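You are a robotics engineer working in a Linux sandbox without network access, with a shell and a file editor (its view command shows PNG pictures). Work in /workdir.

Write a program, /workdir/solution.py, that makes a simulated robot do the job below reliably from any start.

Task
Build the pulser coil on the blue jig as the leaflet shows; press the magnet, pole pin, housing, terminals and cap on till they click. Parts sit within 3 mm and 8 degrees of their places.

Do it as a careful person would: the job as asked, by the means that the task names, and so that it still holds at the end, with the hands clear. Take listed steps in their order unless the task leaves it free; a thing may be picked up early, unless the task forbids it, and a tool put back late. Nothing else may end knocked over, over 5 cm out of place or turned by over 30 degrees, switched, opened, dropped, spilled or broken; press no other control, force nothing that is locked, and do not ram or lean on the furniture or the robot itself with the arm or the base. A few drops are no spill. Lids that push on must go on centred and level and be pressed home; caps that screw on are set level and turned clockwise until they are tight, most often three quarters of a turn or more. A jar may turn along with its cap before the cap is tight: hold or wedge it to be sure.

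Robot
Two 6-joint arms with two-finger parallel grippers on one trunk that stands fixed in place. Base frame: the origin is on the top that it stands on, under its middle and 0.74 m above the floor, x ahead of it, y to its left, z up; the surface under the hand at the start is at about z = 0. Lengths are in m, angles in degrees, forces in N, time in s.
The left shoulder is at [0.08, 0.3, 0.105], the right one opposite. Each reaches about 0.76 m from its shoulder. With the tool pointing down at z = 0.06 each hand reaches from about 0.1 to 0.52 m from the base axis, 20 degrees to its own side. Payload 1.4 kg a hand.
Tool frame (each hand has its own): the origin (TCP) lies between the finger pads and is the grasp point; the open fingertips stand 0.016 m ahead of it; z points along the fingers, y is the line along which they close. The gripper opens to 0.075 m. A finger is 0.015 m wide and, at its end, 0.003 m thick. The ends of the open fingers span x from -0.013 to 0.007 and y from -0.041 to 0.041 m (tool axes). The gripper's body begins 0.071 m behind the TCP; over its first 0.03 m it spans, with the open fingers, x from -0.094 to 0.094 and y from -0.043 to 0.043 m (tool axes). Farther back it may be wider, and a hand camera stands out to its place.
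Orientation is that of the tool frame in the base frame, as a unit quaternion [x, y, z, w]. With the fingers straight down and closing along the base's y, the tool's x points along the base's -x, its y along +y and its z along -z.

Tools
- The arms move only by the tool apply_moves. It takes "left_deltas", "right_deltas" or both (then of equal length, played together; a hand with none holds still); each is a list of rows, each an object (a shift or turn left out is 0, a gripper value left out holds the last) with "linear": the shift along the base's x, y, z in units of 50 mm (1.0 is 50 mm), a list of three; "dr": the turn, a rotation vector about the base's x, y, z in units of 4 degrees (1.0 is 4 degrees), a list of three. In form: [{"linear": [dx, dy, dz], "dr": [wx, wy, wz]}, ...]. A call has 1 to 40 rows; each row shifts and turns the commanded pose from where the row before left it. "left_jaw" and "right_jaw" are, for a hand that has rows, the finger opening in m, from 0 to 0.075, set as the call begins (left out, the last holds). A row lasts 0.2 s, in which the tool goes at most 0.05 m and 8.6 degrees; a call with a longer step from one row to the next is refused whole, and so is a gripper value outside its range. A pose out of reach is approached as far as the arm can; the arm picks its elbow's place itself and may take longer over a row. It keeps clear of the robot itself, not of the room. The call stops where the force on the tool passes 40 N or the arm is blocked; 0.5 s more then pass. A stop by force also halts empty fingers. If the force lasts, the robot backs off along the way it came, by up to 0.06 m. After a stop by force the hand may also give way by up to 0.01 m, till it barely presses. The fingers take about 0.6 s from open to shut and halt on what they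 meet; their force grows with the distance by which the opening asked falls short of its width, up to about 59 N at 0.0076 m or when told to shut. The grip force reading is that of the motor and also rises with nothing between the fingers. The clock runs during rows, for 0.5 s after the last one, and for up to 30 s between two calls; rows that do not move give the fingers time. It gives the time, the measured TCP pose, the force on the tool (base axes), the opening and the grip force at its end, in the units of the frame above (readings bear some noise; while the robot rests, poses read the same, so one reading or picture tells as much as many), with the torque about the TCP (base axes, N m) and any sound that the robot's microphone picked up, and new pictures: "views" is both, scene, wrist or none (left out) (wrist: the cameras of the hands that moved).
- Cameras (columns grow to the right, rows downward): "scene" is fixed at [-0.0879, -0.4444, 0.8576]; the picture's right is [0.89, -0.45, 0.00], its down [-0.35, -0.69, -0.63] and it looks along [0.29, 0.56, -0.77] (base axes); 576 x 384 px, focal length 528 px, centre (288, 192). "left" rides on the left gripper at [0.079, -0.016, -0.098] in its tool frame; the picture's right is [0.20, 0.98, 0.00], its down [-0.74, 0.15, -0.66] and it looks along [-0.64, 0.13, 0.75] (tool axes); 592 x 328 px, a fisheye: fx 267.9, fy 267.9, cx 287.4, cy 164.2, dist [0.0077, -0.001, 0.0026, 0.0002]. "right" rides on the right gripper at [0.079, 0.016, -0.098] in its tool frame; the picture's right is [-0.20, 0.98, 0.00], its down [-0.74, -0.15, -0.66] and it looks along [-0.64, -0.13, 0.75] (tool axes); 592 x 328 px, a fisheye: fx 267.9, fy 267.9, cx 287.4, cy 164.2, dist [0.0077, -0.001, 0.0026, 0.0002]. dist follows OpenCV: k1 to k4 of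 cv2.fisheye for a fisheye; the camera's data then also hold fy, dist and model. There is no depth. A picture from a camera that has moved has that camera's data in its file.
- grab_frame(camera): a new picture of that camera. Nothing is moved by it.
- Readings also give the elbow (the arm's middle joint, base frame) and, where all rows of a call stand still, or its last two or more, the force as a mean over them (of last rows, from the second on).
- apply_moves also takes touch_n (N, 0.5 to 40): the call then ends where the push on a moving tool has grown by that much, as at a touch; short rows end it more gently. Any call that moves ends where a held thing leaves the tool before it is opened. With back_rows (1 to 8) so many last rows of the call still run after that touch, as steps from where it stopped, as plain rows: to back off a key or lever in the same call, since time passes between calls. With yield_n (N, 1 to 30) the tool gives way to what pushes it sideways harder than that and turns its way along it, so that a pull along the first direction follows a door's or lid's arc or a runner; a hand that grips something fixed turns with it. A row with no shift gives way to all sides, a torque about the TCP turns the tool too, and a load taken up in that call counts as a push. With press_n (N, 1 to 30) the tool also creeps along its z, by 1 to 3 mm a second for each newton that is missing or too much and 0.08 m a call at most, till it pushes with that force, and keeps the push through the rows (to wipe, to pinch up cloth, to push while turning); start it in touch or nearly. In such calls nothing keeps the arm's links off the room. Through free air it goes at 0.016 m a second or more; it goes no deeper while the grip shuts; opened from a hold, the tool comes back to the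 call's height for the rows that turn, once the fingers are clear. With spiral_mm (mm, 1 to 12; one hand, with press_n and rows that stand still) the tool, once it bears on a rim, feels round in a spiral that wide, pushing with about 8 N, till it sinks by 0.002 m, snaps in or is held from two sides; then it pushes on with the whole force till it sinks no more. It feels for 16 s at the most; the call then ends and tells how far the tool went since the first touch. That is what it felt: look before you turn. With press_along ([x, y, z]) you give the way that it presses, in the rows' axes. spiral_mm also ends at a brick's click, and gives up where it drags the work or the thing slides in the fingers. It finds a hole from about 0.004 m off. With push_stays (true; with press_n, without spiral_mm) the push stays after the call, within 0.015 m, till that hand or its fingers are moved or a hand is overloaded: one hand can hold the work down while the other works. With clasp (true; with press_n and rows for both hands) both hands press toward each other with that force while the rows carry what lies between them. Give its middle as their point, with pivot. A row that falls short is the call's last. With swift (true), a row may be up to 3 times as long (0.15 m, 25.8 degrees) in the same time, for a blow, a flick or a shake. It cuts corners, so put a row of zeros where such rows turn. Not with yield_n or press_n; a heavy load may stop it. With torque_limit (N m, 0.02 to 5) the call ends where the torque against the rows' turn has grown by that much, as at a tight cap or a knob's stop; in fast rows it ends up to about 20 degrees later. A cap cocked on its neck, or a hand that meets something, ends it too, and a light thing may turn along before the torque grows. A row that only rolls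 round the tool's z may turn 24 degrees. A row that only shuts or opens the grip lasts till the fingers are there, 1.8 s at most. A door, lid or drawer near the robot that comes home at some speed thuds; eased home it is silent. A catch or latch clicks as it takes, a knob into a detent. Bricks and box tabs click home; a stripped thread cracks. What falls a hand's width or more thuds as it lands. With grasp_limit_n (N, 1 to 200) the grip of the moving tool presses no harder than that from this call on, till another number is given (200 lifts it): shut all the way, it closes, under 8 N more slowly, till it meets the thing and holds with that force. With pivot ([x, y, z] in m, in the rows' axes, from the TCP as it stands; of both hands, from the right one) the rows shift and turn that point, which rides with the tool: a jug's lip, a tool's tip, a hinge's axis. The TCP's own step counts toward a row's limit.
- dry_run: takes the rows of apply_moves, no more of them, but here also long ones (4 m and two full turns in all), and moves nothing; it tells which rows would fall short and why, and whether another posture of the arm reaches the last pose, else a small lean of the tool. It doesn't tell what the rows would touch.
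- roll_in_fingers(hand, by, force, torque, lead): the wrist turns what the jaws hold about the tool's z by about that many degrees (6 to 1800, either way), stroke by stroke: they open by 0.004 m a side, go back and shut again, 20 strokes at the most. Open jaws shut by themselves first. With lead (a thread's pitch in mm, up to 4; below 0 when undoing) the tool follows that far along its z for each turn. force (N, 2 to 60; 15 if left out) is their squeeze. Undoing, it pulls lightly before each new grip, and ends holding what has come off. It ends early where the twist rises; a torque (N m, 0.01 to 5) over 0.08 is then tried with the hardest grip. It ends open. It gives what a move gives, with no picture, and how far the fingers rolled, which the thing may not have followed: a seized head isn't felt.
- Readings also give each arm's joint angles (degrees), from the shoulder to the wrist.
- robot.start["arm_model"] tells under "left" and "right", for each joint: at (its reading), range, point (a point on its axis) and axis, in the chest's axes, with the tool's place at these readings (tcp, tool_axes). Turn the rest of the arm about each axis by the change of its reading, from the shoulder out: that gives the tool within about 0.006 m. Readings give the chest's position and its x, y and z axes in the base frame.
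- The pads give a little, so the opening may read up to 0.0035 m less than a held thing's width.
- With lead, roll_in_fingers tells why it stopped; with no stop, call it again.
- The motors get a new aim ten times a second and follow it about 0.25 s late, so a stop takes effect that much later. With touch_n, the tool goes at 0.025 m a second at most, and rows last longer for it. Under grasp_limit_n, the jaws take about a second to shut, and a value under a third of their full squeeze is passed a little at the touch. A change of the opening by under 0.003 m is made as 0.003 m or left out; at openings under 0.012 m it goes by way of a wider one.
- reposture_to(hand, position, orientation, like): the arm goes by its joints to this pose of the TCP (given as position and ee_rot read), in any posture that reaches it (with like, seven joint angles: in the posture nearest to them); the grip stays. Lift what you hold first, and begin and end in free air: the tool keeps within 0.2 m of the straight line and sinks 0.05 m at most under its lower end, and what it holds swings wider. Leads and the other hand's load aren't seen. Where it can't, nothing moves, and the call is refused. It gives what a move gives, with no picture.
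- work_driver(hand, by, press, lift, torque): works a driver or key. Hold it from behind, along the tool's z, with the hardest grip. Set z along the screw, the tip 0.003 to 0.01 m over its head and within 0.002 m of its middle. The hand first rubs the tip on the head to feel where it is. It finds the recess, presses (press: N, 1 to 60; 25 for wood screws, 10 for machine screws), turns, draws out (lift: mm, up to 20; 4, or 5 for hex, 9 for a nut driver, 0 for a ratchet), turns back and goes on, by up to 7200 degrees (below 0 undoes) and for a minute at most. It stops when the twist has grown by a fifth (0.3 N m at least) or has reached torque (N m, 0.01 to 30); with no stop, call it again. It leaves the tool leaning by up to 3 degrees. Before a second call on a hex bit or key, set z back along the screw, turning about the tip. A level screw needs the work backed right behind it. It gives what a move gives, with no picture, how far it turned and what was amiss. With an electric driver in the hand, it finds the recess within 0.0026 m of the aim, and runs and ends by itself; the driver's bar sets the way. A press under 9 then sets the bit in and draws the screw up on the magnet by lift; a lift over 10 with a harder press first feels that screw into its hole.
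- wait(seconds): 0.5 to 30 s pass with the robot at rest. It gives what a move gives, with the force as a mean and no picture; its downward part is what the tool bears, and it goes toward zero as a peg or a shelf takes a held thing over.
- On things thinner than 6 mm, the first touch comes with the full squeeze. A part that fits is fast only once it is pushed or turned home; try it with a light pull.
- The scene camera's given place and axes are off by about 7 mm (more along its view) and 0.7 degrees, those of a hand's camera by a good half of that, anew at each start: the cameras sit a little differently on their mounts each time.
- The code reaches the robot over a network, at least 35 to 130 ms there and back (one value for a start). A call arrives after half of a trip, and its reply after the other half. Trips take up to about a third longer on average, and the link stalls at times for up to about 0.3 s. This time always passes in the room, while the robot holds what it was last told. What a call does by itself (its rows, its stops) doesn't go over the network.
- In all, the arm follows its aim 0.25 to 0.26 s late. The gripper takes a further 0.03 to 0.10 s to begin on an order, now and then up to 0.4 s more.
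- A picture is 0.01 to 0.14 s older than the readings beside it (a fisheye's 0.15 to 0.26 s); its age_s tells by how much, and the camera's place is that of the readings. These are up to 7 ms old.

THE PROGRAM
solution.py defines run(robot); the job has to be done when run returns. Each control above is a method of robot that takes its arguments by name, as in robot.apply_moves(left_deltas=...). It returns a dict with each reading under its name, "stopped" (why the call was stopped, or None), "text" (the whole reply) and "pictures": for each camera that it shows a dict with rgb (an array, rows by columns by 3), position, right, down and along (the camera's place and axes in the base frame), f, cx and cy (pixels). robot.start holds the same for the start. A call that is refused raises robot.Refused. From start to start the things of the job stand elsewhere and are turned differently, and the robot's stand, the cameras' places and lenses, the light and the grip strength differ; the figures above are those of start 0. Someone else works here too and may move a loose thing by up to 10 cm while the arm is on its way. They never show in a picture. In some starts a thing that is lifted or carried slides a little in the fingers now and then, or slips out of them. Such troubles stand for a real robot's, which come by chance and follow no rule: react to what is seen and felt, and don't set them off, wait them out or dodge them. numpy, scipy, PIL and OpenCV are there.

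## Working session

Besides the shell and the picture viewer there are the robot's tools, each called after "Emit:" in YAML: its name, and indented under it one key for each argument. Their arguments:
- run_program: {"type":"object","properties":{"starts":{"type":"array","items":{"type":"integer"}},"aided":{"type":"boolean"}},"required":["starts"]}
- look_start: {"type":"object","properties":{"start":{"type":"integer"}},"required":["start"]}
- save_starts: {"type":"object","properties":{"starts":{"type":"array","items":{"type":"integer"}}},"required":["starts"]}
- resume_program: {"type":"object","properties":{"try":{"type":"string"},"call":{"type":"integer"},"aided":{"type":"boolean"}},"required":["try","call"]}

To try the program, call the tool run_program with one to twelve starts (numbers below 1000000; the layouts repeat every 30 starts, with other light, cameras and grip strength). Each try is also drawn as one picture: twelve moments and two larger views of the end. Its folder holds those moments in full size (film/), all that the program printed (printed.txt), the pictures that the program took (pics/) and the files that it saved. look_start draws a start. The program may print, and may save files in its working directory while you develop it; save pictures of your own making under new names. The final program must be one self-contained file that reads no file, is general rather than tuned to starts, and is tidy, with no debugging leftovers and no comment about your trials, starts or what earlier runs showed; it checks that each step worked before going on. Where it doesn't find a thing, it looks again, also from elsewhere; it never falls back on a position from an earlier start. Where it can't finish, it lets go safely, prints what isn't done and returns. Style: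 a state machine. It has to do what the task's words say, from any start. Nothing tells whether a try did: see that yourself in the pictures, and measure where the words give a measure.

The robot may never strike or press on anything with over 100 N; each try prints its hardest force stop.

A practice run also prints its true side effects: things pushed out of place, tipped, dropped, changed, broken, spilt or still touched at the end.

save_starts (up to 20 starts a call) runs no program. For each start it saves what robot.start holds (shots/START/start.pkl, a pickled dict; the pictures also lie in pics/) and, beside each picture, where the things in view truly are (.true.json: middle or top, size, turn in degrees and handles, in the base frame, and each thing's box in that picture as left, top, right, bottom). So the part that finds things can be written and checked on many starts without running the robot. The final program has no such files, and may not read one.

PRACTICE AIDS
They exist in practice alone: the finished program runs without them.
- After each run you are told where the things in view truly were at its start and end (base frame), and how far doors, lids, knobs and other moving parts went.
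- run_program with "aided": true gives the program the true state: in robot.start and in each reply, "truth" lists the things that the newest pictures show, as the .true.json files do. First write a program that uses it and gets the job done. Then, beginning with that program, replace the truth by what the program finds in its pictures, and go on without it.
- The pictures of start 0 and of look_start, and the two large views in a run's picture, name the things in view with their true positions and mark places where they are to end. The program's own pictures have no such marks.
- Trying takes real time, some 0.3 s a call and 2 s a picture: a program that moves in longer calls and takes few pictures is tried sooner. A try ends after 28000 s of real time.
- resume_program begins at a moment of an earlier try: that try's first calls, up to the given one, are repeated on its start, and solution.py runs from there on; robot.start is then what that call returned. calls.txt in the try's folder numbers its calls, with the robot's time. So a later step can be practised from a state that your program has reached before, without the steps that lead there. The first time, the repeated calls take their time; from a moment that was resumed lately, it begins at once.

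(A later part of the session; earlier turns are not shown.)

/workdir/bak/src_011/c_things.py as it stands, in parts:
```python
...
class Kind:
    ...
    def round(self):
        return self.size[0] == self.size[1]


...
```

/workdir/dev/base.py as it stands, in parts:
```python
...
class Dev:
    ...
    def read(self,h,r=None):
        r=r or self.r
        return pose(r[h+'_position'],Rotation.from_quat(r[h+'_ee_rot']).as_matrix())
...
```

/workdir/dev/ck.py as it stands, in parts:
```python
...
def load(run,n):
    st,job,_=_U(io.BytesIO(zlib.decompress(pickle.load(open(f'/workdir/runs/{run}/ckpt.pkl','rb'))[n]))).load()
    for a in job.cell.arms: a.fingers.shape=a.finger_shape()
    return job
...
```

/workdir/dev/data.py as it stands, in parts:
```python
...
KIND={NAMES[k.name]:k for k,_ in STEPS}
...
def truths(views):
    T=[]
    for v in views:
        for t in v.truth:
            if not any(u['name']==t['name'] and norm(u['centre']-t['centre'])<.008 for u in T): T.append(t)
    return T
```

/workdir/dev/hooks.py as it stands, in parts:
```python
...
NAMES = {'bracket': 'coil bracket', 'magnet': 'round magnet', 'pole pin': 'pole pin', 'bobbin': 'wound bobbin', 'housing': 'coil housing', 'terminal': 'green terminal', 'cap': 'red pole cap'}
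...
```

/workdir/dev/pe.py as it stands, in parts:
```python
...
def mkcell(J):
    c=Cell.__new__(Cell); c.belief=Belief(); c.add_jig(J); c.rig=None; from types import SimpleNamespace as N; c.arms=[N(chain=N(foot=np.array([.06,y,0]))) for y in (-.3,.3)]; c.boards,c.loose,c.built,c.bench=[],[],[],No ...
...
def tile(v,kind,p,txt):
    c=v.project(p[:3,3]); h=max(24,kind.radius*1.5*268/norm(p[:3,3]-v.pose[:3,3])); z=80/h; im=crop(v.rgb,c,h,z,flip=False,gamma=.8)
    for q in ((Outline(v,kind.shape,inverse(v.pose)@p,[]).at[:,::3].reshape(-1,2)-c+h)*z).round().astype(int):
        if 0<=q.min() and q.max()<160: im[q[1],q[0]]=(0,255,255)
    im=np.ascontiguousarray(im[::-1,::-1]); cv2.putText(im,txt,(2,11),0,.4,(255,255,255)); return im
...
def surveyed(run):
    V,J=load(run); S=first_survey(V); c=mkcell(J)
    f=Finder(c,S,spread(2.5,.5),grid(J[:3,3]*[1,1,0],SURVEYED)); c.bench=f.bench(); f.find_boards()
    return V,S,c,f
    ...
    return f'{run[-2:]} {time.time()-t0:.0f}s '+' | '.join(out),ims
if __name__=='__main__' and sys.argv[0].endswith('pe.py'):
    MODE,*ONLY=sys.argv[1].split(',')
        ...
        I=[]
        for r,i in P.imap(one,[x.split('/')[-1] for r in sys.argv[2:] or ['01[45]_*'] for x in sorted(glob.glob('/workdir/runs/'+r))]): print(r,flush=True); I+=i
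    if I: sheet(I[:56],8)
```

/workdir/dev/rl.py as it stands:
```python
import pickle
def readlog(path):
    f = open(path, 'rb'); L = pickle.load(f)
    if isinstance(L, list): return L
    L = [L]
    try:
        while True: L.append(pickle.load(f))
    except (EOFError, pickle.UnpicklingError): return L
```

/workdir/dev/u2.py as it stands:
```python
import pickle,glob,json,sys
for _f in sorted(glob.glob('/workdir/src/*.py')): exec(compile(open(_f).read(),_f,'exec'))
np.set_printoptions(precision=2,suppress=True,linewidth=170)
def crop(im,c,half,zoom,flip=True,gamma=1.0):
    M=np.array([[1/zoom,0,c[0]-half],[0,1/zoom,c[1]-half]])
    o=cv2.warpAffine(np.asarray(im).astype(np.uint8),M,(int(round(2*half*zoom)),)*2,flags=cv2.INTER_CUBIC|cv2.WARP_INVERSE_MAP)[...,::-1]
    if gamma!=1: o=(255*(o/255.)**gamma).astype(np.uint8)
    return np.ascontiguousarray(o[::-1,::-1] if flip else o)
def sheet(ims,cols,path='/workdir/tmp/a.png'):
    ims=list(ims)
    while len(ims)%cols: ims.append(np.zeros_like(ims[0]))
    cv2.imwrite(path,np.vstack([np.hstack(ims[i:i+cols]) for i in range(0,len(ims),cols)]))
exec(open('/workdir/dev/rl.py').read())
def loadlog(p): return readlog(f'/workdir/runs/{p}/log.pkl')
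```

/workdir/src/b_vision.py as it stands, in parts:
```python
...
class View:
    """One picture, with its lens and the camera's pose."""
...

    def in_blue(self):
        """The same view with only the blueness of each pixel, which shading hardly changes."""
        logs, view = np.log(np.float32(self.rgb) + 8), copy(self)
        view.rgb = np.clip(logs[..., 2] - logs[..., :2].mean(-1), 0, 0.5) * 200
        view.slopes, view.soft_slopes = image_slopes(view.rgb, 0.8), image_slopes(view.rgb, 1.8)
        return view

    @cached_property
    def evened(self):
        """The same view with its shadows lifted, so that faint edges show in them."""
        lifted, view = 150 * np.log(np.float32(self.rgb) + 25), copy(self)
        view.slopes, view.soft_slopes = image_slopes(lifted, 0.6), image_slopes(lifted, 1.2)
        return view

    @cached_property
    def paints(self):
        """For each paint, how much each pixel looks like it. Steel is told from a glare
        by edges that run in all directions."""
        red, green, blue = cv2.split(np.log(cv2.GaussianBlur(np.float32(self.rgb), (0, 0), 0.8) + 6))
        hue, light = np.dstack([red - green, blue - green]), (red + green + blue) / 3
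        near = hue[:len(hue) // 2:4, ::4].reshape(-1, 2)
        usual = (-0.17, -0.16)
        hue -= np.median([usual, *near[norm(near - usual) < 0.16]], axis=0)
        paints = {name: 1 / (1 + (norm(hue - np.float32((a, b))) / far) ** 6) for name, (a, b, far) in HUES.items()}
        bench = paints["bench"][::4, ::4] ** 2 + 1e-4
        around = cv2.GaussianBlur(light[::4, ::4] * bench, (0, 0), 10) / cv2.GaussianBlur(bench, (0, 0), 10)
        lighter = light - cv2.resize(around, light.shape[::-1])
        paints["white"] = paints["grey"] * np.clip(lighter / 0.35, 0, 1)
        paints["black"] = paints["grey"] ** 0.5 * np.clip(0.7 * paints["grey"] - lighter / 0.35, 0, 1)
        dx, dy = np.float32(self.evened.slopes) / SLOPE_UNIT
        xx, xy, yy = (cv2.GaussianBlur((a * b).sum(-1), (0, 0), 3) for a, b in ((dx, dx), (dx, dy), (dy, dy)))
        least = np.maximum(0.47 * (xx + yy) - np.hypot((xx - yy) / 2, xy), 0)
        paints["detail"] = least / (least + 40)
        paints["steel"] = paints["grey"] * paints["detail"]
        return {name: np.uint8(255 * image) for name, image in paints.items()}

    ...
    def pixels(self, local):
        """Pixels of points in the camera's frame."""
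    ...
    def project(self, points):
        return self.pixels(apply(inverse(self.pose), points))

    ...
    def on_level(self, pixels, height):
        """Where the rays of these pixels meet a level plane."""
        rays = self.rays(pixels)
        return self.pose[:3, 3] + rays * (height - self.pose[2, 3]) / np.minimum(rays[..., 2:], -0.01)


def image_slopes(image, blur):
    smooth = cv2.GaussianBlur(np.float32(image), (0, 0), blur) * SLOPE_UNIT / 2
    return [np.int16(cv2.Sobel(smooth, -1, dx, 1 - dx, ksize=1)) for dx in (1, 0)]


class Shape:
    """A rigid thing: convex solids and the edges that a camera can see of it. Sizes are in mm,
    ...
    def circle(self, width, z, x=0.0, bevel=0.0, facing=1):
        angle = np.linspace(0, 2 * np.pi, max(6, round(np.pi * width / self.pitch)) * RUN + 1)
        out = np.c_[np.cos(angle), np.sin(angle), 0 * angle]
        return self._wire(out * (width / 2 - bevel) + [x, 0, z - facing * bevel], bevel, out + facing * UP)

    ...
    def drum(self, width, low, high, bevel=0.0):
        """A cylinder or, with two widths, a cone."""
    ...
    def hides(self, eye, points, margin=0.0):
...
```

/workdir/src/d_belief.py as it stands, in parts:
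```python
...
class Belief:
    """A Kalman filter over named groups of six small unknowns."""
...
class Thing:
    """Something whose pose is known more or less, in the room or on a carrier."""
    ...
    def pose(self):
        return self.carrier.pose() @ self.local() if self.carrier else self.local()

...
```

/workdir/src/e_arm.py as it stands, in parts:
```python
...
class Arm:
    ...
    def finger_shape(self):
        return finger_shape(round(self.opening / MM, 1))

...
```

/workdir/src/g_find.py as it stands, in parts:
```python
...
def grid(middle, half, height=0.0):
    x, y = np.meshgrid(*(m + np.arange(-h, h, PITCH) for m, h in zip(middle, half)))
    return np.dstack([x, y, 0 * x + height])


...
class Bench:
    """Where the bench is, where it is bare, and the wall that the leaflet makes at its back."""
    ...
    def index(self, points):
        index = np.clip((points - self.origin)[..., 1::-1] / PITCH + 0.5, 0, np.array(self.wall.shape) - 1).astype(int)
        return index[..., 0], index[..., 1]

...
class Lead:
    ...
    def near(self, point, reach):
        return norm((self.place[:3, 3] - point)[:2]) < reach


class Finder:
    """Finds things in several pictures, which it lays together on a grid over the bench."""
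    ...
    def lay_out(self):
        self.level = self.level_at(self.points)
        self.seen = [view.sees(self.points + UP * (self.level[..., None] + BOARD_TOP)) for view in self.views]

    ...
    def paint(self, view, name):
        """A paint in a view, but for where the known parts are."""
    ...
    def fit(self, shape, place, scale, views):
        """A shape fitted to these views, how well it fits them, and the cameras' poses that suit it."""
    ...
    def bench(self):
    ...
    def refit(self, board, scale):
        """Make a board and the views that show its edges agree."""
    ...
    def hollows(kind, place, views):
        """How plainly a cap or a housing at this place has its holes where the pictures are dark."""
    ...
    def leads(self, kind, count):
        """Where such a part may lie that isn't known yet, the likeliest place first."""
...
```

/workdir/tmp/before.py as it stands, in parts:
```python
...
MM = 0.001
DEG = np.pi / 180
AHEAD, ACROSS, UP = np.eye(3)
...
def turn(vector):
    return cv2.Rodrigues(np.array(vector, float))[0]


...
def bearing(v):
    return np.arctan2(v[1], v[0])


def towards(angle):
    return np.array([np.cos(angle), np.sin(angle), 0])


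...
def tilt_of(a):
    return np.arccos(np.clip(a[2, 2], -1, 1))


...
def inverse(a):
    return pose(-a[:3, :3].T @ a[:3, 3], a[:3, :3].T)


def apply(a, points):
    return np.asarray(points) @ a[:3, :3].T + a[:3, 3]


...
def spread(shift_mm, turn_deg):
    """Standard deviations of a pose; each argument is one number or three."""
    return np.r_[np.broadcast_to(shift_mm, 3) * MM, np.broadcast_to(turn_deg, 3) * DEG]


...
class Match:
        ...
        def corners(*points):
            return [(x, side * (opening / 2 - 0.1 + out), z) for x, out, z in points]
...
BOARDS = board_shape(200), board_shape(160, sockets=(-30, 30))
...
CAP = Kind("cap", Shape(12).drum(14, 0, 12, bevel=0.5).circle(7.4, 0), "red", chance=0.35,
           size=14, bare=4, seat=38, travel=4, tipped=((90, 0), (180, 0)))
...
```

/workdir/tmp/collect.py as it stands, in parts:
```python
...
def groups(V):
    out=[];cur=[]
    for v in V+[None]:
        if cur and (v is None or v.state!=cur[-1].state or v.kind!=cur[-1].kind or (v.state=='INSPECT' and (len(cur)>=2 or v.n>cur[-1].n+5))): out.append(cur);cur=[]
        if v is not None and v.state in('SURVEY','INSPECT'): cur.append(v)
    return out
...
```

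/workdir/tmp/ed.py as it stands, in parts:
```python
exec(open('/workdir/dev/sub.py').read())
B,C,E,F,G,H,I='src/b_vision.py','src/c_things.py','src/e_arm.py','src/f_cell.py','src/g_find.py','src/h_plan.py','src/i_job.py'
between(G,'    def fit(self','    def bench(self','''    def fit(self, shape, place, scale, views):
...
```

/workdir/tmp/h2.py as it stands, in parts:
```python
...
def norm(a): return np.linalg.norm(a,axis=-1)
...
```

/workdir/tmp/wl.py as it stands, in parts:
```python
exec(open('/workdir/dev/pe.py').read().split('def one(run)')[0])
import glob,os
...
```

```bash
cd /workdir && python3 - <<'EOF'
import re
p='src/b_vision.py'; s=open(p).read()
old=s[s.index('    def in_blue(self):'):s.index('    @cached_property\n    def evened')]
new='''    def hue_and_light(self, blur=0.8):
        red, green, blue = cv2.split(np.log(cv2.GaussianBlur(np.float32(self.rgb), (0, 0), blur) + 6))
        return np.dstack([red - green, blue - green]), (red + green + blue) / 3

    @cached_property
    def bench_hue(self):
        """This tells the camera's colour cast. The bench is the greenest large thing ahead of the fingers."""
        hue = self.hue_and_light()[0][:len(self.rgb) // (1 if self.fisheye is None else 2):4, ::4].reshape(-1, 2)
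        chosen = hue.sum(1) <= np.percentile(hue.sum(1), 20)
        for _ in range(2):
            off = norm(hue - np.median(hue[chosen], axis=0))
            chosen = off <= off.min() + 0.12
        return np.median(hue[chosen], axis=0)

    def in_blue(self):
        """The same view with only the blueness of each pixel, which shading hardly changes."""
        logs, view = np.log(np.float32(self.rgb) + 8), copy(self)
        cast = self.bench_hue @ np.float32([-0.5, 1]) + 0.07
        view.rgb = np.clip(logs[..., 2] - logs[..., :2].mean(-1) - cast, 0, 0.5) * 200
        view.slopes, view.soft_slopes = image_slopes(view.rgb, 0.8), image_slopes(view.rgb, 1.8)
        return view

'''
s=s.replace(old,new)
old=s[s.index('        red, green, blue = cv2.split(np.log(cv2.GaussianBlur(np.float32(self.rgb), (0, 0), 0.8) + 6))\n        hue, light'):s.index('        paints = {name: 1 /')]
s=s.replace(old,'''        hue, light = self.hue_and_light()
        hue -= self.bench_hue
''').replace('def hue_and_light(self, blur=0.8)','def hue_and_light(self)').replace('(0, 0), blur) + 6','(0, 0), 0.8) + 6')
open(p,'w').write(s)
EOF
sed -n 20,75p src/b_vision.py; python3 dev/pe.py survey '036_*' '032_start24*'
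```

```text
        self.pose = pose(picture["position"], turn(turn_vector(axes)))
        self.blockers = []

    def moved_to(self, camera):
        view = copy(self)
        view.pose = camera
        return view

    def hue_and_light(self):
        red, green, blue = cv2.split(np.log(cv2.GaussianBlur(np.float32(self.rgb), (0, 0), 0.8) + 6))
        return np.dstack([red - green, blue - green]), (red + green + blue) / 3

    @cached_property
    def bench_hue(self):
        """This tells the camera's colour cast. The bench is the greenest large thing ahead of the fingers."""
        hue = self.hue_and_light()[0][:len(self.rgb) // (1 if self.fisheye is None else 2):4, ::4].reshape(-1, 2)
        chosen = hue.sum(1) <= np.percentile(hue.sum(1), 20)
        for _ in range(2):
            off = norm(hue - np.median(hue[chosen], axis=0))
            chosen = off <= off.min() + 0.12
        return np.median(hue[chosen], axis=0)

    def in_blue(self):
        """The same view with only the blueness of each pixel, which shading hardly changes."""
        logs, view = np.log(np.float32(self.rgb) + 8), copy(self)
        cast = self.bench_hue @ np.float32([-0.5, 1]) + 0.07
        view.rgb = np.clip(logs[..., 2] - logs[..., :2].mean(-1) - cast, 0, 0.5) * 200
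        view.slopes, view.soft_slopes = image_slopes(view.rgb, 0.8), image_slopes(view.rgb, 1.8)
        return view

    @cached_property
    def evened(self):
        """The same view with its shadows lifted, so that faint edges show in them."""
        lifted, view = 150 * np.log(np.float32(self.rgb) + 25), copy(self)
        view.slopes, view.soft_slopes = image_slopes(lifted, 0.6), image_slopes(lifted, 1.2)
        return view

    @cached_property
    def paints(self):
        """For each paint, how much each pixel looks like it. Steel is told from a glare
        by edges that run in all directions."""
        hue, light = self.hue_and_light()
        hue -= self.bench_hue
        paints = {name: 1 / (1 + (norm(hue - np.float32((a, b))) / far) ** 6) for name, (a, b, far) in HUES.items()}
        bench = paints["bench"][::4, ::4] ** 2 + 1e-4
        around = cv2.GaussianBlur(light[::4, ::4] * bench, (0, 0), 10) / cv2.GaussianBlur(bench, (0, 0), 10)
        lighter = light - cv2.resize(around, light.shape[::-1])
        paints["white"] = paints["grey"] * np.clip(lighter / 0.35, 0, 1)
        paints["black"] = paints["grey"] ** 0.5 * np.clip(0.7 * paints["grey"] - lighter / 0.35, 0, 1)
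        dx, dy = np.float32(self.evened.slopes) / SLOPE_UNIT
        xx, xy, yy = (cv2.GaussianBlur((a * b).sum(-1), (0, 0), 3) for a, b in ((dx, dx), (dx, dy), (dy, dy)))
        least = np.maximum(0.47 * (xx + yy) - np.hypot((xx - yy) / 2, xy), 0)
        paints["detail"] = least / (least + 40)
        paints["steel"] = paints["grey"] * paints["detail"]
        return {name: np.uint8(255 * image) for name, image in paints.items()}

00 20s [118. 304. 223. 704.] | cap 49 | ter 21 | ter 25 | bra 17 | hou 32 | bob 9 | mag 8 | pol -1
03 19s [102. 316. 207. 716.] | cap 44 | ter 23 | ter 31 | bra 20 | hou 42 | bob 14 | mag 17 | pol 4
06 29s [106. 314. 211. 714.] | cap 44 | ter 29 | ter 23 | bra 20 | hou 30 | bob 10 | mag 7/-11 | pol 12
09 19s [112. 312. 217. 712.] | cap 48 | ter 33 | ter 37 | bra 23 | hou 38 | bob 17 | mag 23 | pol 9
12 20s [114. 314. 219. 714.] | cap 45 | ter 27 | !!['0:34']ter 34 [ 0.  1. -3.] t0/0 | bra 21 | hou 35 | bob 13 | mag 17 | pol 12
16 21s [118. 314. 223. 714.] | cap 44 | ter 30 | ter 30 | bra 19 | hou 23 | bob 15 | mag 19 | pol 2
23 21s [118. 310. 223. 710.] | cap 53 | ter 28 | ter 35 | bra 23 | hou 39 | bob 13 | mag 20 | pol 13
42 34s [110. 318. 215. 718.] | cap 45 | ter 17 | ter 24 | bra 12/-12 | hou 35 | bob 21 | !!['0:-23']mag -23 [-6.  3.  2.] t90/0 | !!['1:2']pol 2/2 [-382.   -3.  -17.] t100/0
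40 21s [120. 310. 225. 710.] | cap 46 | ter 28 | ter 19 | bra 15 | hou 30 | bob 12 | mag 13 | pol 7
41 34s [114. 314. 219. 714.] | cap 39 | ter 27 | ter 27 | bra 20 | hou 34 [-3. -4. -0.] t18/19 | bob 11 | mag 22 | pol 9/-3
42 25s [110. 316. 215. 716.] | cap 53 | ter 32 | ter 30 | bra 18 | hou 37 | bob 12 | mag 19 | pol 9
43 28s [102. 316. 207. 716.] | cap 44 | ter 28 | ter 36 | bra 19 | hou 14 | bob 15 | mag 20 | pol 6
48 22s [124. 308. 229. 708.] | cap 46 | ter 30 | ter 21 | bra 15 | hou 31 | bob 16 | mag 16 | pol -1
```

```bash
cd /workdir && grep -n "lead" runs/036_start324742/dbg.txt | head -9; grep -h "@@" runs/036_*/dbg.txt | awk '{print $7,$9}' | tr '\n' ';'; python3 - <<'EOF'
exec(open('/workdir/dev/u2.py').read())
L=loadlog('036_start303'); 
for e in L[300:]:
    t=[t for t in e[2].get('truth') or [] if 'cap' in t['name']]
    if t: print(t[0]); break
EOF
```

```text
33:[66]     lead cap 0.44 [-141.  -99.    6.] t0
34:[66]     lead terminal 0.12 [-18.  88.  12.] t0
35:[66]     lead terminal 0.21 [-110.   79.   12.] t0
36:[66]     lead bracket 0.12 [111. -43.   6.] t0 -0.07 [ 229. -212.    6.] t180 h-90
37:[66]     lead housing 0.35 [115.  47.  15.] t0
38:[66]     lead bobbin 0.21 [-143.  236.    7.] t0
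39:[66]     lead pole pin -0.02 [ 94. 155.  22.] t0 -0.05 [-267.  112.    5.] t100 h116 -0.12 [-290.  153.    5.] t100 h79
43:[74]     lead cap 0.32 [-142.  -97.    6.] t0
60:[110]     lead cap 0.33 [-71.  26.   6.] t0
0 7;89 8;1 0;84 1;90 1;87 1;0 2;90 1;0 2;1 4;0 0;0 4;0 4;0 2;89 1;1 0;2 3;1 1;0 1;0 4;1 1;1 1;1 0;1 2;0 4;87 1;0 4;0 1;0 0;0 1;1 1;1 0;91 2;87 3;91 2;0 1;1 3;0 0;1 2;0 3;90 2;1 3;89 3;{'name': 'red pole cap', 'centre': [0.261, -0.072, 0.006], 'size': [0.014, 0.014, 0.012], 'yaw': -109.0, 'tilt': 0, 'foot_top_z': [0.0, 0.012]}
```

View /workdir/tmp/a.png

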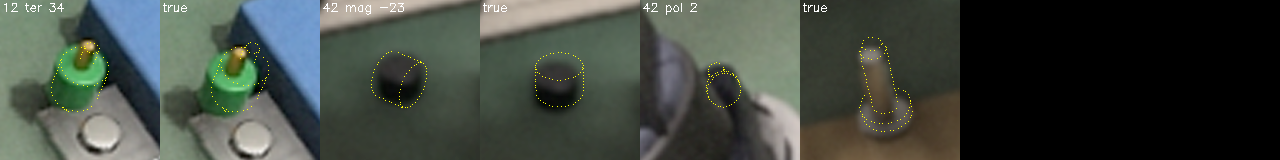

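```bash
cd /workdir && cat runs/035_start324742/printed.txt | sort | uniq -c; cat > dev/lying.py <<'EOF'
# lying.py collect GLOBS -> tmp/cases.pkl (close looks with truth); lying.py KIND -> evaluate
exec(open('/workdir/dev/pe.py').read())
def collect(run):
    V,S,c,f=surveyed(run); out=[]; groups=[]
    for i,v in enumerate(V):
        if v.state!='INSPECT': continue
        if groups and V[i-1] is groups[-1][-1] and v.kind==V[i-1].kind and len(groups[-1])<3 and norm(v.on_level([287,105],.006)-V[i-1].on_level([287,105],.006))<.03 and norm(v.pose[:3,3]-v.on_level([287,105],.006))>norm(V[i-1].pose[:3,3]-v.on_level([287,105],.006))-.012 and all(norm(v.pose[:3,3]-u.pose[:3,3])>.03 for u in groups[-1]): groups[-1].append(v)
        else: groups.append([v])
    for vs in groups:
        ts=[t for t in truths(vs) if t['name']==NAMES[vs[0].kind] and t['centre'][2]<.035 and all(norm(v.project(t['centre'])-[287,105])<70 for v in vs)]
        if ts and len(vs)>1:
            t=min(ts,key=lambda t:norm(vs[0].project(t['centre'])-[287,105]))
            out.append(dict(run=run,n=vs[0].n,kind=vs[0].kind,t=t,T=truths(vs),J=c.jig.pose(),boards=[(BOARDS.index(b.shape),b.place) for b in c.boards],
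                views=[dict(png=cv2.imencode('.png',v.rgb)[1],**{k:getattr(v,k) for k in ('focal','centre','fisheye','pose')},w=round(float(v.blockers[0][0].corners[1,1])*-2e3+.2,1),tool=v.blockers[0][1]) for v in vs]))
    pickle.dump((c.bench.__dict__,out),open(f'/workdir/tmp/cases/{run}.pkl','wb'))
    return len(out)
def setup(case,bench):
    c=mkcell(case['J']); c.bench=Bench.__new__(Bench); c.bench.__dict__=bench; vs=[]
    c.boards=[Thing(Belief(),p,spread(0,0),BOARDS[i]) for i,p in case['boards']]
    for d in case['views']:
        v=View.__new__(View); v.__dict__.update(d); v.rgb=cv2.imdecode(d['png'],1); v.blockers=[(finger_shape(d['w']),d['tool'],.8*MM)]; vs.append(v)
    f=Finder(c,vs,spread(1.5,.3),grid(case['t']['centre'],(.07,.07)))
    for b in c.boards: f.refit(b,spread((4,4,.1),(.05,.05,1)))
    f.lay_out(); return c,f,vs
def evaluate(a):
    path,name=a; bench,cases=pickle.load(open(path,'rb')); out=[]
    for case in cases:
        if not case['kind'].startswith(name): continue
        kind=KIND[NAMES[case['kind']]]; t=case['t']; c,f,vs=setup(case,bench); t0=time.process_time()
        L=[l for l in f.leads(kind,4) if l.near(t['centre'],.02)]; dt=time.process_time()-t0
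        if not L: out.append((case['run'],case['n'],t['tilt'],None,0,0,dt,[tile(v,kind,pose(t['centre']),f"{case['n']} none") for v in vs[:2]])); continue
        p=L[0].place; dh=(bearing(p[:3,2])/DEG-t['yaw'])%180-90
        out.append((case['run'],case['n'],t['tilt'],round(tilt_of(p)/DEG),round(dh),L[0].merit,dt,[tile(v,kind,p,f"{case['run'][-3:]}:{case['n']} {tilt_of(p)/DEG:.0f}/{t['tilt']} {L[0].merit:.2f}") for v in vs[:2]]))
    return out
if __name__=='__main__' and sys.argv[0].endswith('lying.py'):
    import os; os.makedirs('/workdir/tmp/cases',exist_ok=True)
    with Pool(2) as P:
        if sys.argv[1]=='collect': print(P.map(collect,[x.split('/')[-1] for r in sys.argv[2:] for x in sorted(glob.glob('/workdir/runs/'+r))],1))
        else:
            R=sum(P.map(evaluate,[(p,sys.argv[1]) for g in sys.argv[2:] or ['*'] for p in sorted(glob.glob(f'/workdir/tmp/cases/{g}.pkl'))],1),[]); I=[]; from collections import Counter; C=Counter()
            for run,n,tt,t,dh,m,dt,ims in R:
                q=round(tt/90); e=None if t is None else round(t/90)
                if sys.argv[1] in ('mag','bob','ter'): q%=2
                wrong=e!=q or q==1 and abs(dh)>20; C[q,e,bool(wrong)]+=1
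                if wrong: I+=ims; print(run[-6:],n,f'{t}/{tt} dh{dh} {m:.2f}',end='; ')
            print('\n',sorted(C.items(),key=str),'time',np.mean([r[6] for r in R]).round(2))
            if I: sheet(I[:50],10)
EOF
time python3 dev/lying.py collect '036_*'; time python3 dev/lying.py cap
```

```text
      1 Not done: cap
      1 bracket: it doesn't sit right
      1 bracket: the right arm was stopped
      1 cap: it doesn't click
      7 cap: it isn't in sight
      1 cap: the fingers don't get hold of it
      2 cap: the right arm was stopped
      2 magnet: it isn't in sight
[8, 16, 9, 10, 15, 7, 11, 12]
art300 498 0/88 dh-6 0.29; art300 529 0/88 dh-10 0.35; art303 163 0/90 dh-28 0.28; art303 209 0/88 dh46 0.21; art303 318 0/88 dh-61 0.36; art303 326 0/88 dh-88 0.34; art303 361 180/86 dh-9 0.30; art306 185 0/88 dh19 0.19; art306 525 0/88 dh0 0.36; art309 385 180/88 dh-17 0.40; art312 107 180/90 dh2 0.40; art312 334 0/88 dh37 0.20; art312 373 0/88 dh3 0.39; art316 519 0/90 dh2 0.28; art323 148 0/88 dh0 0.32; art323 264 0/88 dh-49 0.33; art323 351 0/88 dh-80 0.30; 324742 107 0/90 dh70 0.33; 324742 362 0/88 dh66 0.19; 324742 603 0/88 dh2 0.22; 
 [((0, 0, False), 31), ((1, 0, True), 17), ((1, 1, False), 22), ((1, 2, True), 3), ((2, 2, False), 15)] time 0.63
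real	0m19.429s
user	0m36.795s
sys	0m1.142s

real	0m34.737s
user	1m6.428s
sys	0m0.213s
```

View /workdir/tmp/a.png

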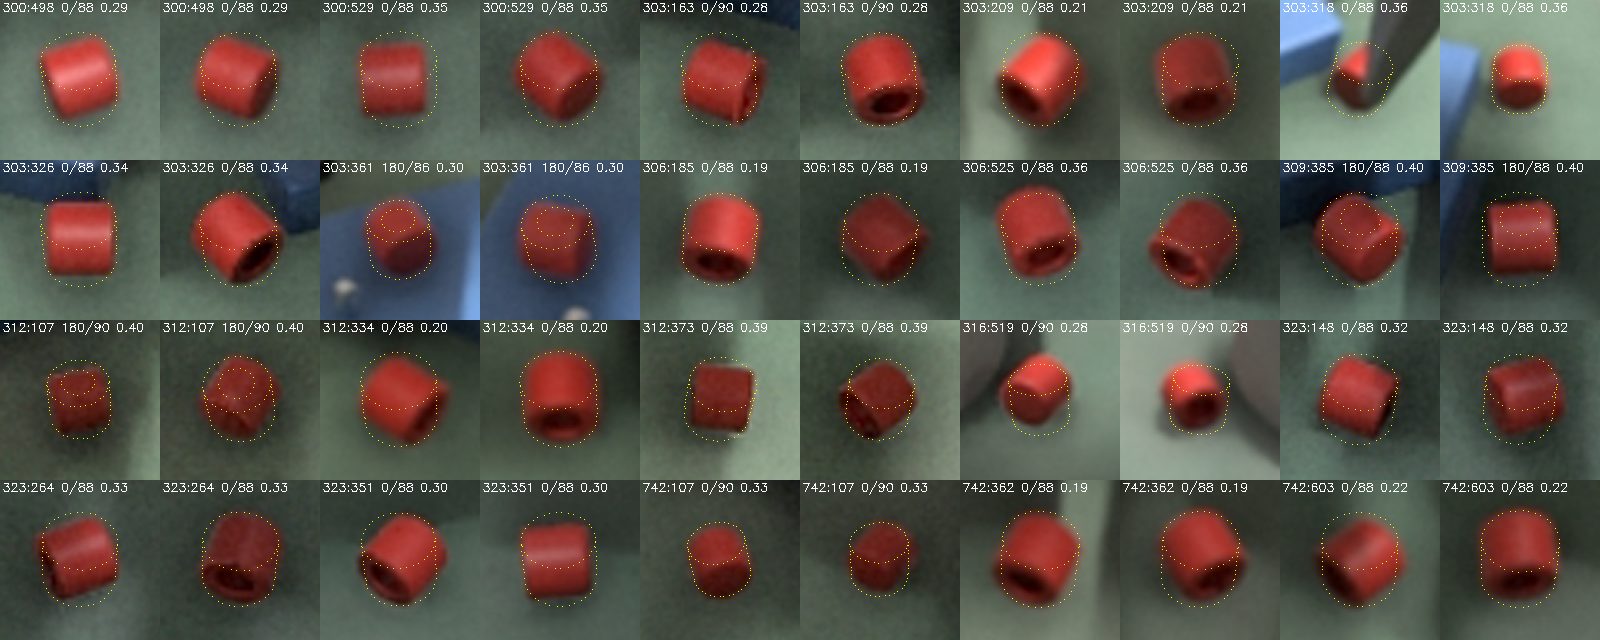

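```bash
cd /workdir && cat > tmp/c1.py <<'EOF'
exec(open('/workdir/dev/lying.py').read())
I=[]
for path in sorted(glob.glob('tmp/cases/036*')):
    bench,cases=pickle.load(open(path,'rb'))
    for case in cases:
        for d in case['views']:
            v=View.__new__(View); v.__dict__.update(d); v.rgb=cv2.imdecode(d['png'],1)
            c=v.project(case['t']['centre']); dist=norm(case['t']['centre']-v.pose[:3,3])
            x,y=np.int32(c); r=v.paints['red'][y-22:y+22,x-22:x+22]>128
            if r.sum()<50: continue
            yy,xx=np.nonzero(r); c=np.array([x-22+xx.mean(),y-22+yy.mean()]); br=v.rgb[y-22:y+22,x-22:x+22,0][r].mean()
            I.append((round(case['t']['tilt']/90),br/dist**2,crop(v.rgb,c,20,5,gamma=.8)))
o=[]
for q,n in ((0,8),(2,8),(1,16)): o+=[i[2] for i in sorted([i for i in I if i[0]==q],key=lambda i:-i[1])[:n]]
sheet(o,8)
EOF
python3 tmp/c1.py
```

```text
(no output)
```

View /workdir/tmp/a.png

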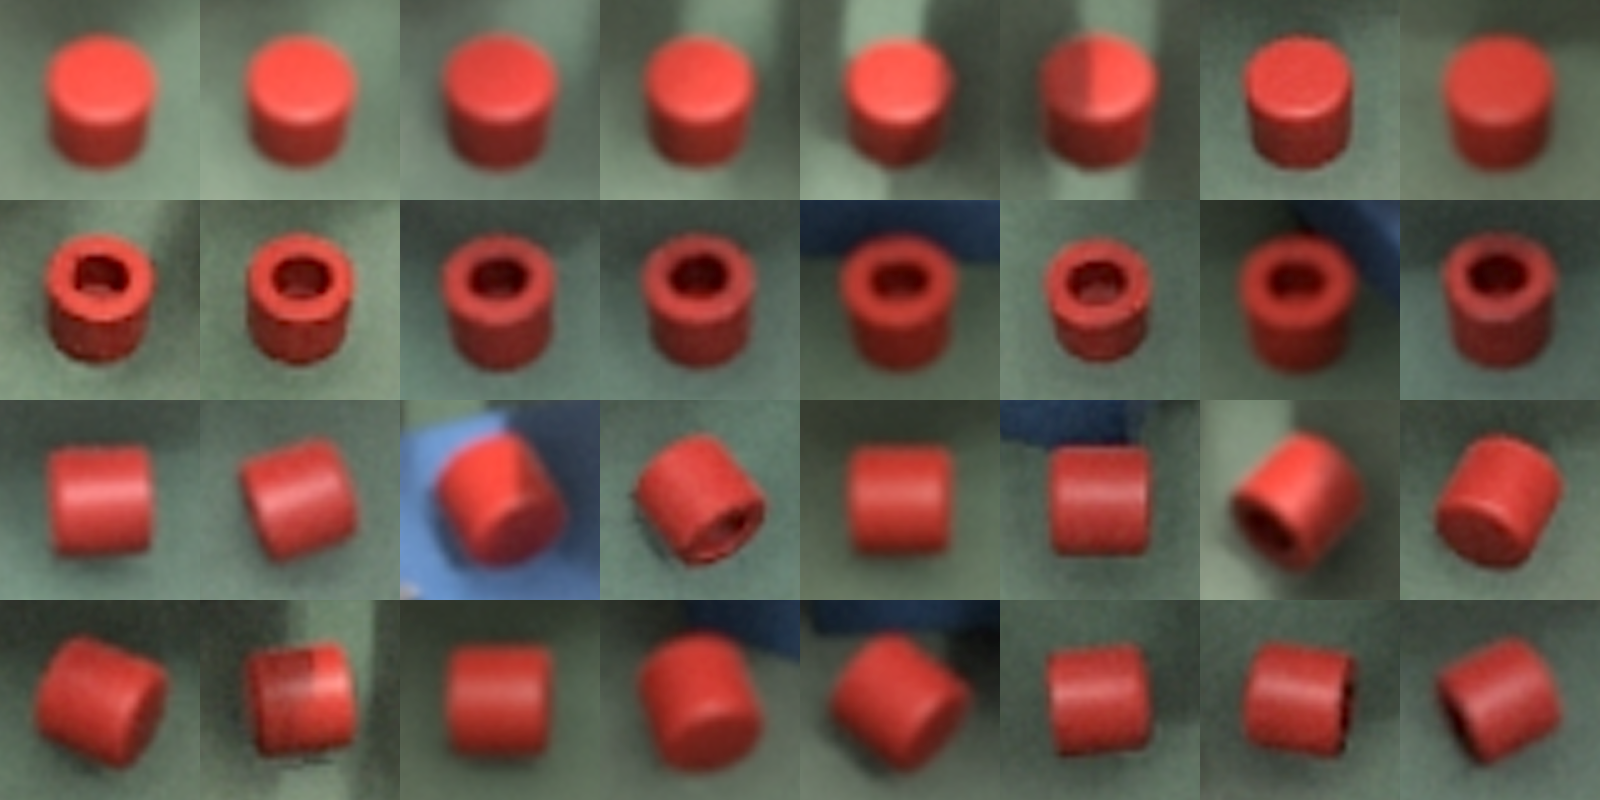

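```bash
cd /workdir && cat > tmp/c2.py <<'EOF'
exec(open('/workdir/dev/lying.py').read())
S=[]
for path in sorted(glob.glob('tmp/cases/036*')):
    bench,cases=pickle.load(open(path,'rb'))
    for case in cases[::2]:
        t=case['t']; q=round(t['tilt']/90)
        if t['centre'][2]>.008: continue
        c,f,vs=setup(case,bench); vs=vs[:2]
        L=[l for l in f.leads(CAP,4) if l.near(t['centre'],.02)]
        if not L: continue
        p=L[0].place[:3,3].copy(); p[2]=.0066 if q==1 else .006
        Rs=[turn(UP*(t['yaw']+a)*DEG)@turn(AHEAD*t['tilt']*DEG) for a in ((0,180) if q==1 else (0,))]
        R=max(Rs,key=lambda R:f.hollows(CAP,pose(p,R),map(View.moved_to,vs,f.fit(CAP.shape,pose(p,R),spread((2.5,2.5,.2),(.7,.7,6)),vs)[2])))
        for v in vs: v.__dict__.pop('paints',None)
        f.seen=f.points=f.level=None
        S.append((q,f,vs,pose(p,R)))
print(len(S))
def mk(wb,wl,hl,bev,hole,h=12):
    s=Shape(h).drum(wb,hl,h,bevel=bev).circle(hole,0)
    return s.drum(wl,0,hl) if hl else s
def mk2(wb,wl,bev,hole,h=12): return Shape(h).drum((wl,wb),0,h,bevel=bev).circle(hole,0)
def ev(a):
    sh=a[0](*a[1:]); M=np.array([(q,f.fit(sh,p,spread((2.5,2.5,.2),(.7,.7,6)),vs)[1]) for q,f,vs,p in S])
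    return a[0].__name__,a[1:],[round(float(M[M[:,0]==q,1].mean()),3) for q in range(3)]
with Pool(2) as P:
    for r in P.imap(ev,[(mk,14,0,0,.5,7.4),(mk,13.5,0,0,.5,7.4),(mk,13,0,0,.5,7.4),(mk,12.5,0,0,.5,7.4),(mk,13,0,0,.8,7.4),(mk,13,0,0,.2,7.4),(mk,13,0,0,.5,6.8),(mk,13,14,1.2,.5,7.0),(mk2,12.8,13.6,.5,7),(mk2,13,13.4,.5,7),(mk2,12.6,13.2,.5,7),(mk2,13.2,13.8,.5,7)]): print(r)
EOF
time python3 tmp/c2.py; grep -h "  grip " runs/036_start303/dbg.txt | head -20 | awk '{print $3}' | tr '\n' ' '
```

```text
43
('mk', (14, 0, 0, 0.5, 7.4), [0.771, 0.693, 0.753])
('mk', (13.5, 0, 0, 0.5, 7.4), [0.766, 0.712, 0.74])
('mk', (13, 0, 0, 0.5, 7.4), [0.758, 0.685, 0.708])
('mk', (12.5, 0, 0, 0.5, 7.4), [0.744, 0.646, 0.66])
('mk', (13, 0, 0, 0.8, 7.4), [0.768, 0.7, 0.698])
('mk', (13, 0, 0, 0.2, 7.4), [0.743, 0.669, 0.707])
('mk', (13, 0, 0, 0.5, 6.8), [0.758, 0.688, 0.751])
('mk', (13, 14, 1.2, 0.5, 7.0), [0.529, 0.517, 0.682])
('mk2', (12.8, 13.6, 0.5, 7), [0.702, 0.691, 0.788])
('mk2', (13, 13.4, 0.5, 7), [0.732, 0.702, 0.775])
('mk2', (12.6, 13.2, 0.5, 7), [0.713, 0.678, 0.774])
('mk2', (13.2, 13.8, 0.5, 7), [0.723, 0.707, 0.782])
12.40 15.20 12.40 12.00 12.00 12.40 11.20 12.00 12.40 12.00 12.00 12.00 
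real	1m7.374s
user	1m31.831s
sys	0m0.564s
```

```bash
cd /workdir && cat > tmp/c3.py <<'EOF'
exec(open('/workdir/dev/lying.py').read())
def deformed(self, kind, place, view, img):
    local = inverse(view.pose) @ place
    fan = np.array([towards(a) for a in np.arange(32) * np.pi / 16])[:, None] * np.linspace(1.6 * kind.radius, 0, 60)[:, None]
    back = inverse(local); shift=np.zeros(3)
    covered = kind.shape.hides(back[:3, 3], apply(back, 2 * (local[:3, 3] + fan))).mean(1)
    for _ in range(3):
        painted = np.maximum.accumulate(cv2.remap(img, np.float32(view.pixels(local[:3, 3] + fan+shift)), None, cv2.INTER_LINEAR), axis=1)
        excess = painted.mean(1) - covered
        shift=shift+2*excess@fan[:,0]/32
    return excess.std()*1.6*kind.radius/MM, excess.mean()*1.6*kind.radius/MM
def one(path):
    bench,cases=pickle.load(open(path,'rb')); out=[]
    for case in cases:
        if not case['kind'].startswith(sys.argv[1]): continue
        kind=KIND[NAMES[case['kind']]]
        t=case['t']; q=round(t['tilt']/90)
        c,f,vs=setup(case,bench)
        L=[l for l in f.leads(kind,4) if l.near(t['centre'],.02)]
        if not L: continue
        p=L[0].place[:3,3]; hs=np.arange(0,180,15); imgs=[f.paint(v,kind.paint) for v in vs]
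        M=np.array([[deformed(f,kind,pose(p,R),v,im) for v,im in zip(vs,imgs)] for R in [np.eye(3)]+[turn(UP*h*DEG)@turn(AHEAD*90*DEG) for h in hs]]).mean(1)
        i=M[1:,0].argmin()
        out.append((q,M[0,0],M[1+i,0],(hs[i]-t['yaw']+90)%180-90,M[0,1],M[1+i,1]))
    return out
with Pool(2) as P: R=np.array(sum(P.map(one,sorted(glob.glob(f'tmp/cases/{sys.argv[2]}')),1),[]))
np.set_printoptions(precision=2)
for q in range(3):
    r=R[R[:,0]==q]; 
    if not len(r): continue
    r=r[np.argsort(r[:,1]-r[:,2])]; print(q,'up',r[:,1],'\n  ly',r[:,2],'\n  size',r[:,4:].mean(0),r[:,4:].std(0), *(('\n dh',r[:,3]) if q==1 else ()))
EOF
time python3 tmp/c3.py cap '036*'
```

```text
0 up [0.23 0.24 0.21 0.3  0.25 0.31 0.31 0.3  0.3  0.31 0.33 0.36 0.33 0.34 0.31 0.3  0.34 0.31 0.37 0.37 0.32 0.33 0.34 0.34 0.37 0.35 0.46 0.44 0.4  0.39 0.45] 
  ly [0.8  0.78 0.73 0.78 0.73 0.78 0.78 0.75 0.75 0.75 0.76 0.79 0.76 0.76 0.73 0.72 0.75 0.71 0.77 0.76 0.7  0.69 0.69 0.68 0.71 0.68 0.78 0.76 0.72 0.69 0.74] 
  size [-0.6  -0.45] [0.12 0.13]
1 up [0.57 0.61 0.63 0.65 0.67 0.68 0.7  0.79 0.76 0.65 0.67 0.87 0.76 0.78 0.74 0.79 0.7  0.75 0.85 0.74 0.7  0.82 0.79 0.83 0.77 0.88 0.72 0.72 0.92 0.73 0.91 0.89 0.87
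 0.97 0.87 0.85 0.84 0.82 0.77 0.88 0.9  0.96] 
  ly [0.48 0.42 0.39 0.38 0.4  0.38 0.39 0.46 0.43 0.32 0.33 0.49 0.38 0.38 0.32 0.38 0.27 0.31 0.41 0.29 0.25 0.37 0.34 0.36 0.31 0.41 0.24 0.24 0.43 0.24 0.41 0.38 0.35
 0.45 0.3  0.27 0.26 0.23 0.17 0.25 0.27 0.32] 
  size [-0.84 -0.63] [0.4  0.44] 
 dh [ 11.   5.  11.  12.   5.   7.  -1.  -4.   8.  -3.  -8.  -3.   6.   3.  -2.  -7.   4.   2.   5.  -8.  -5.  -4.   9.   5.  -8.   8.  -5.  -1.   5.   3.   4.   5.  -7.
   5.  -5.   2.  -1.   0.  -1.   4.  -2. -12.]
2 up [0.33 0.33 0.41 0.42 0.34 0.32 0.35 0.35 0.42 0.47 0.46 0.48 0.41 0.41 0.62] 
  ly [0.79 0.74 0.82 0.81 0.73 0.71 0.72 0.72 0.75 0.8  0.76 0.75 0.63 0.63 0.82] 
  size [-0.74 -0.62] [0.3  0.33]
real	0m35.137s
user	1m6.040s
sys	0m0.266s
```

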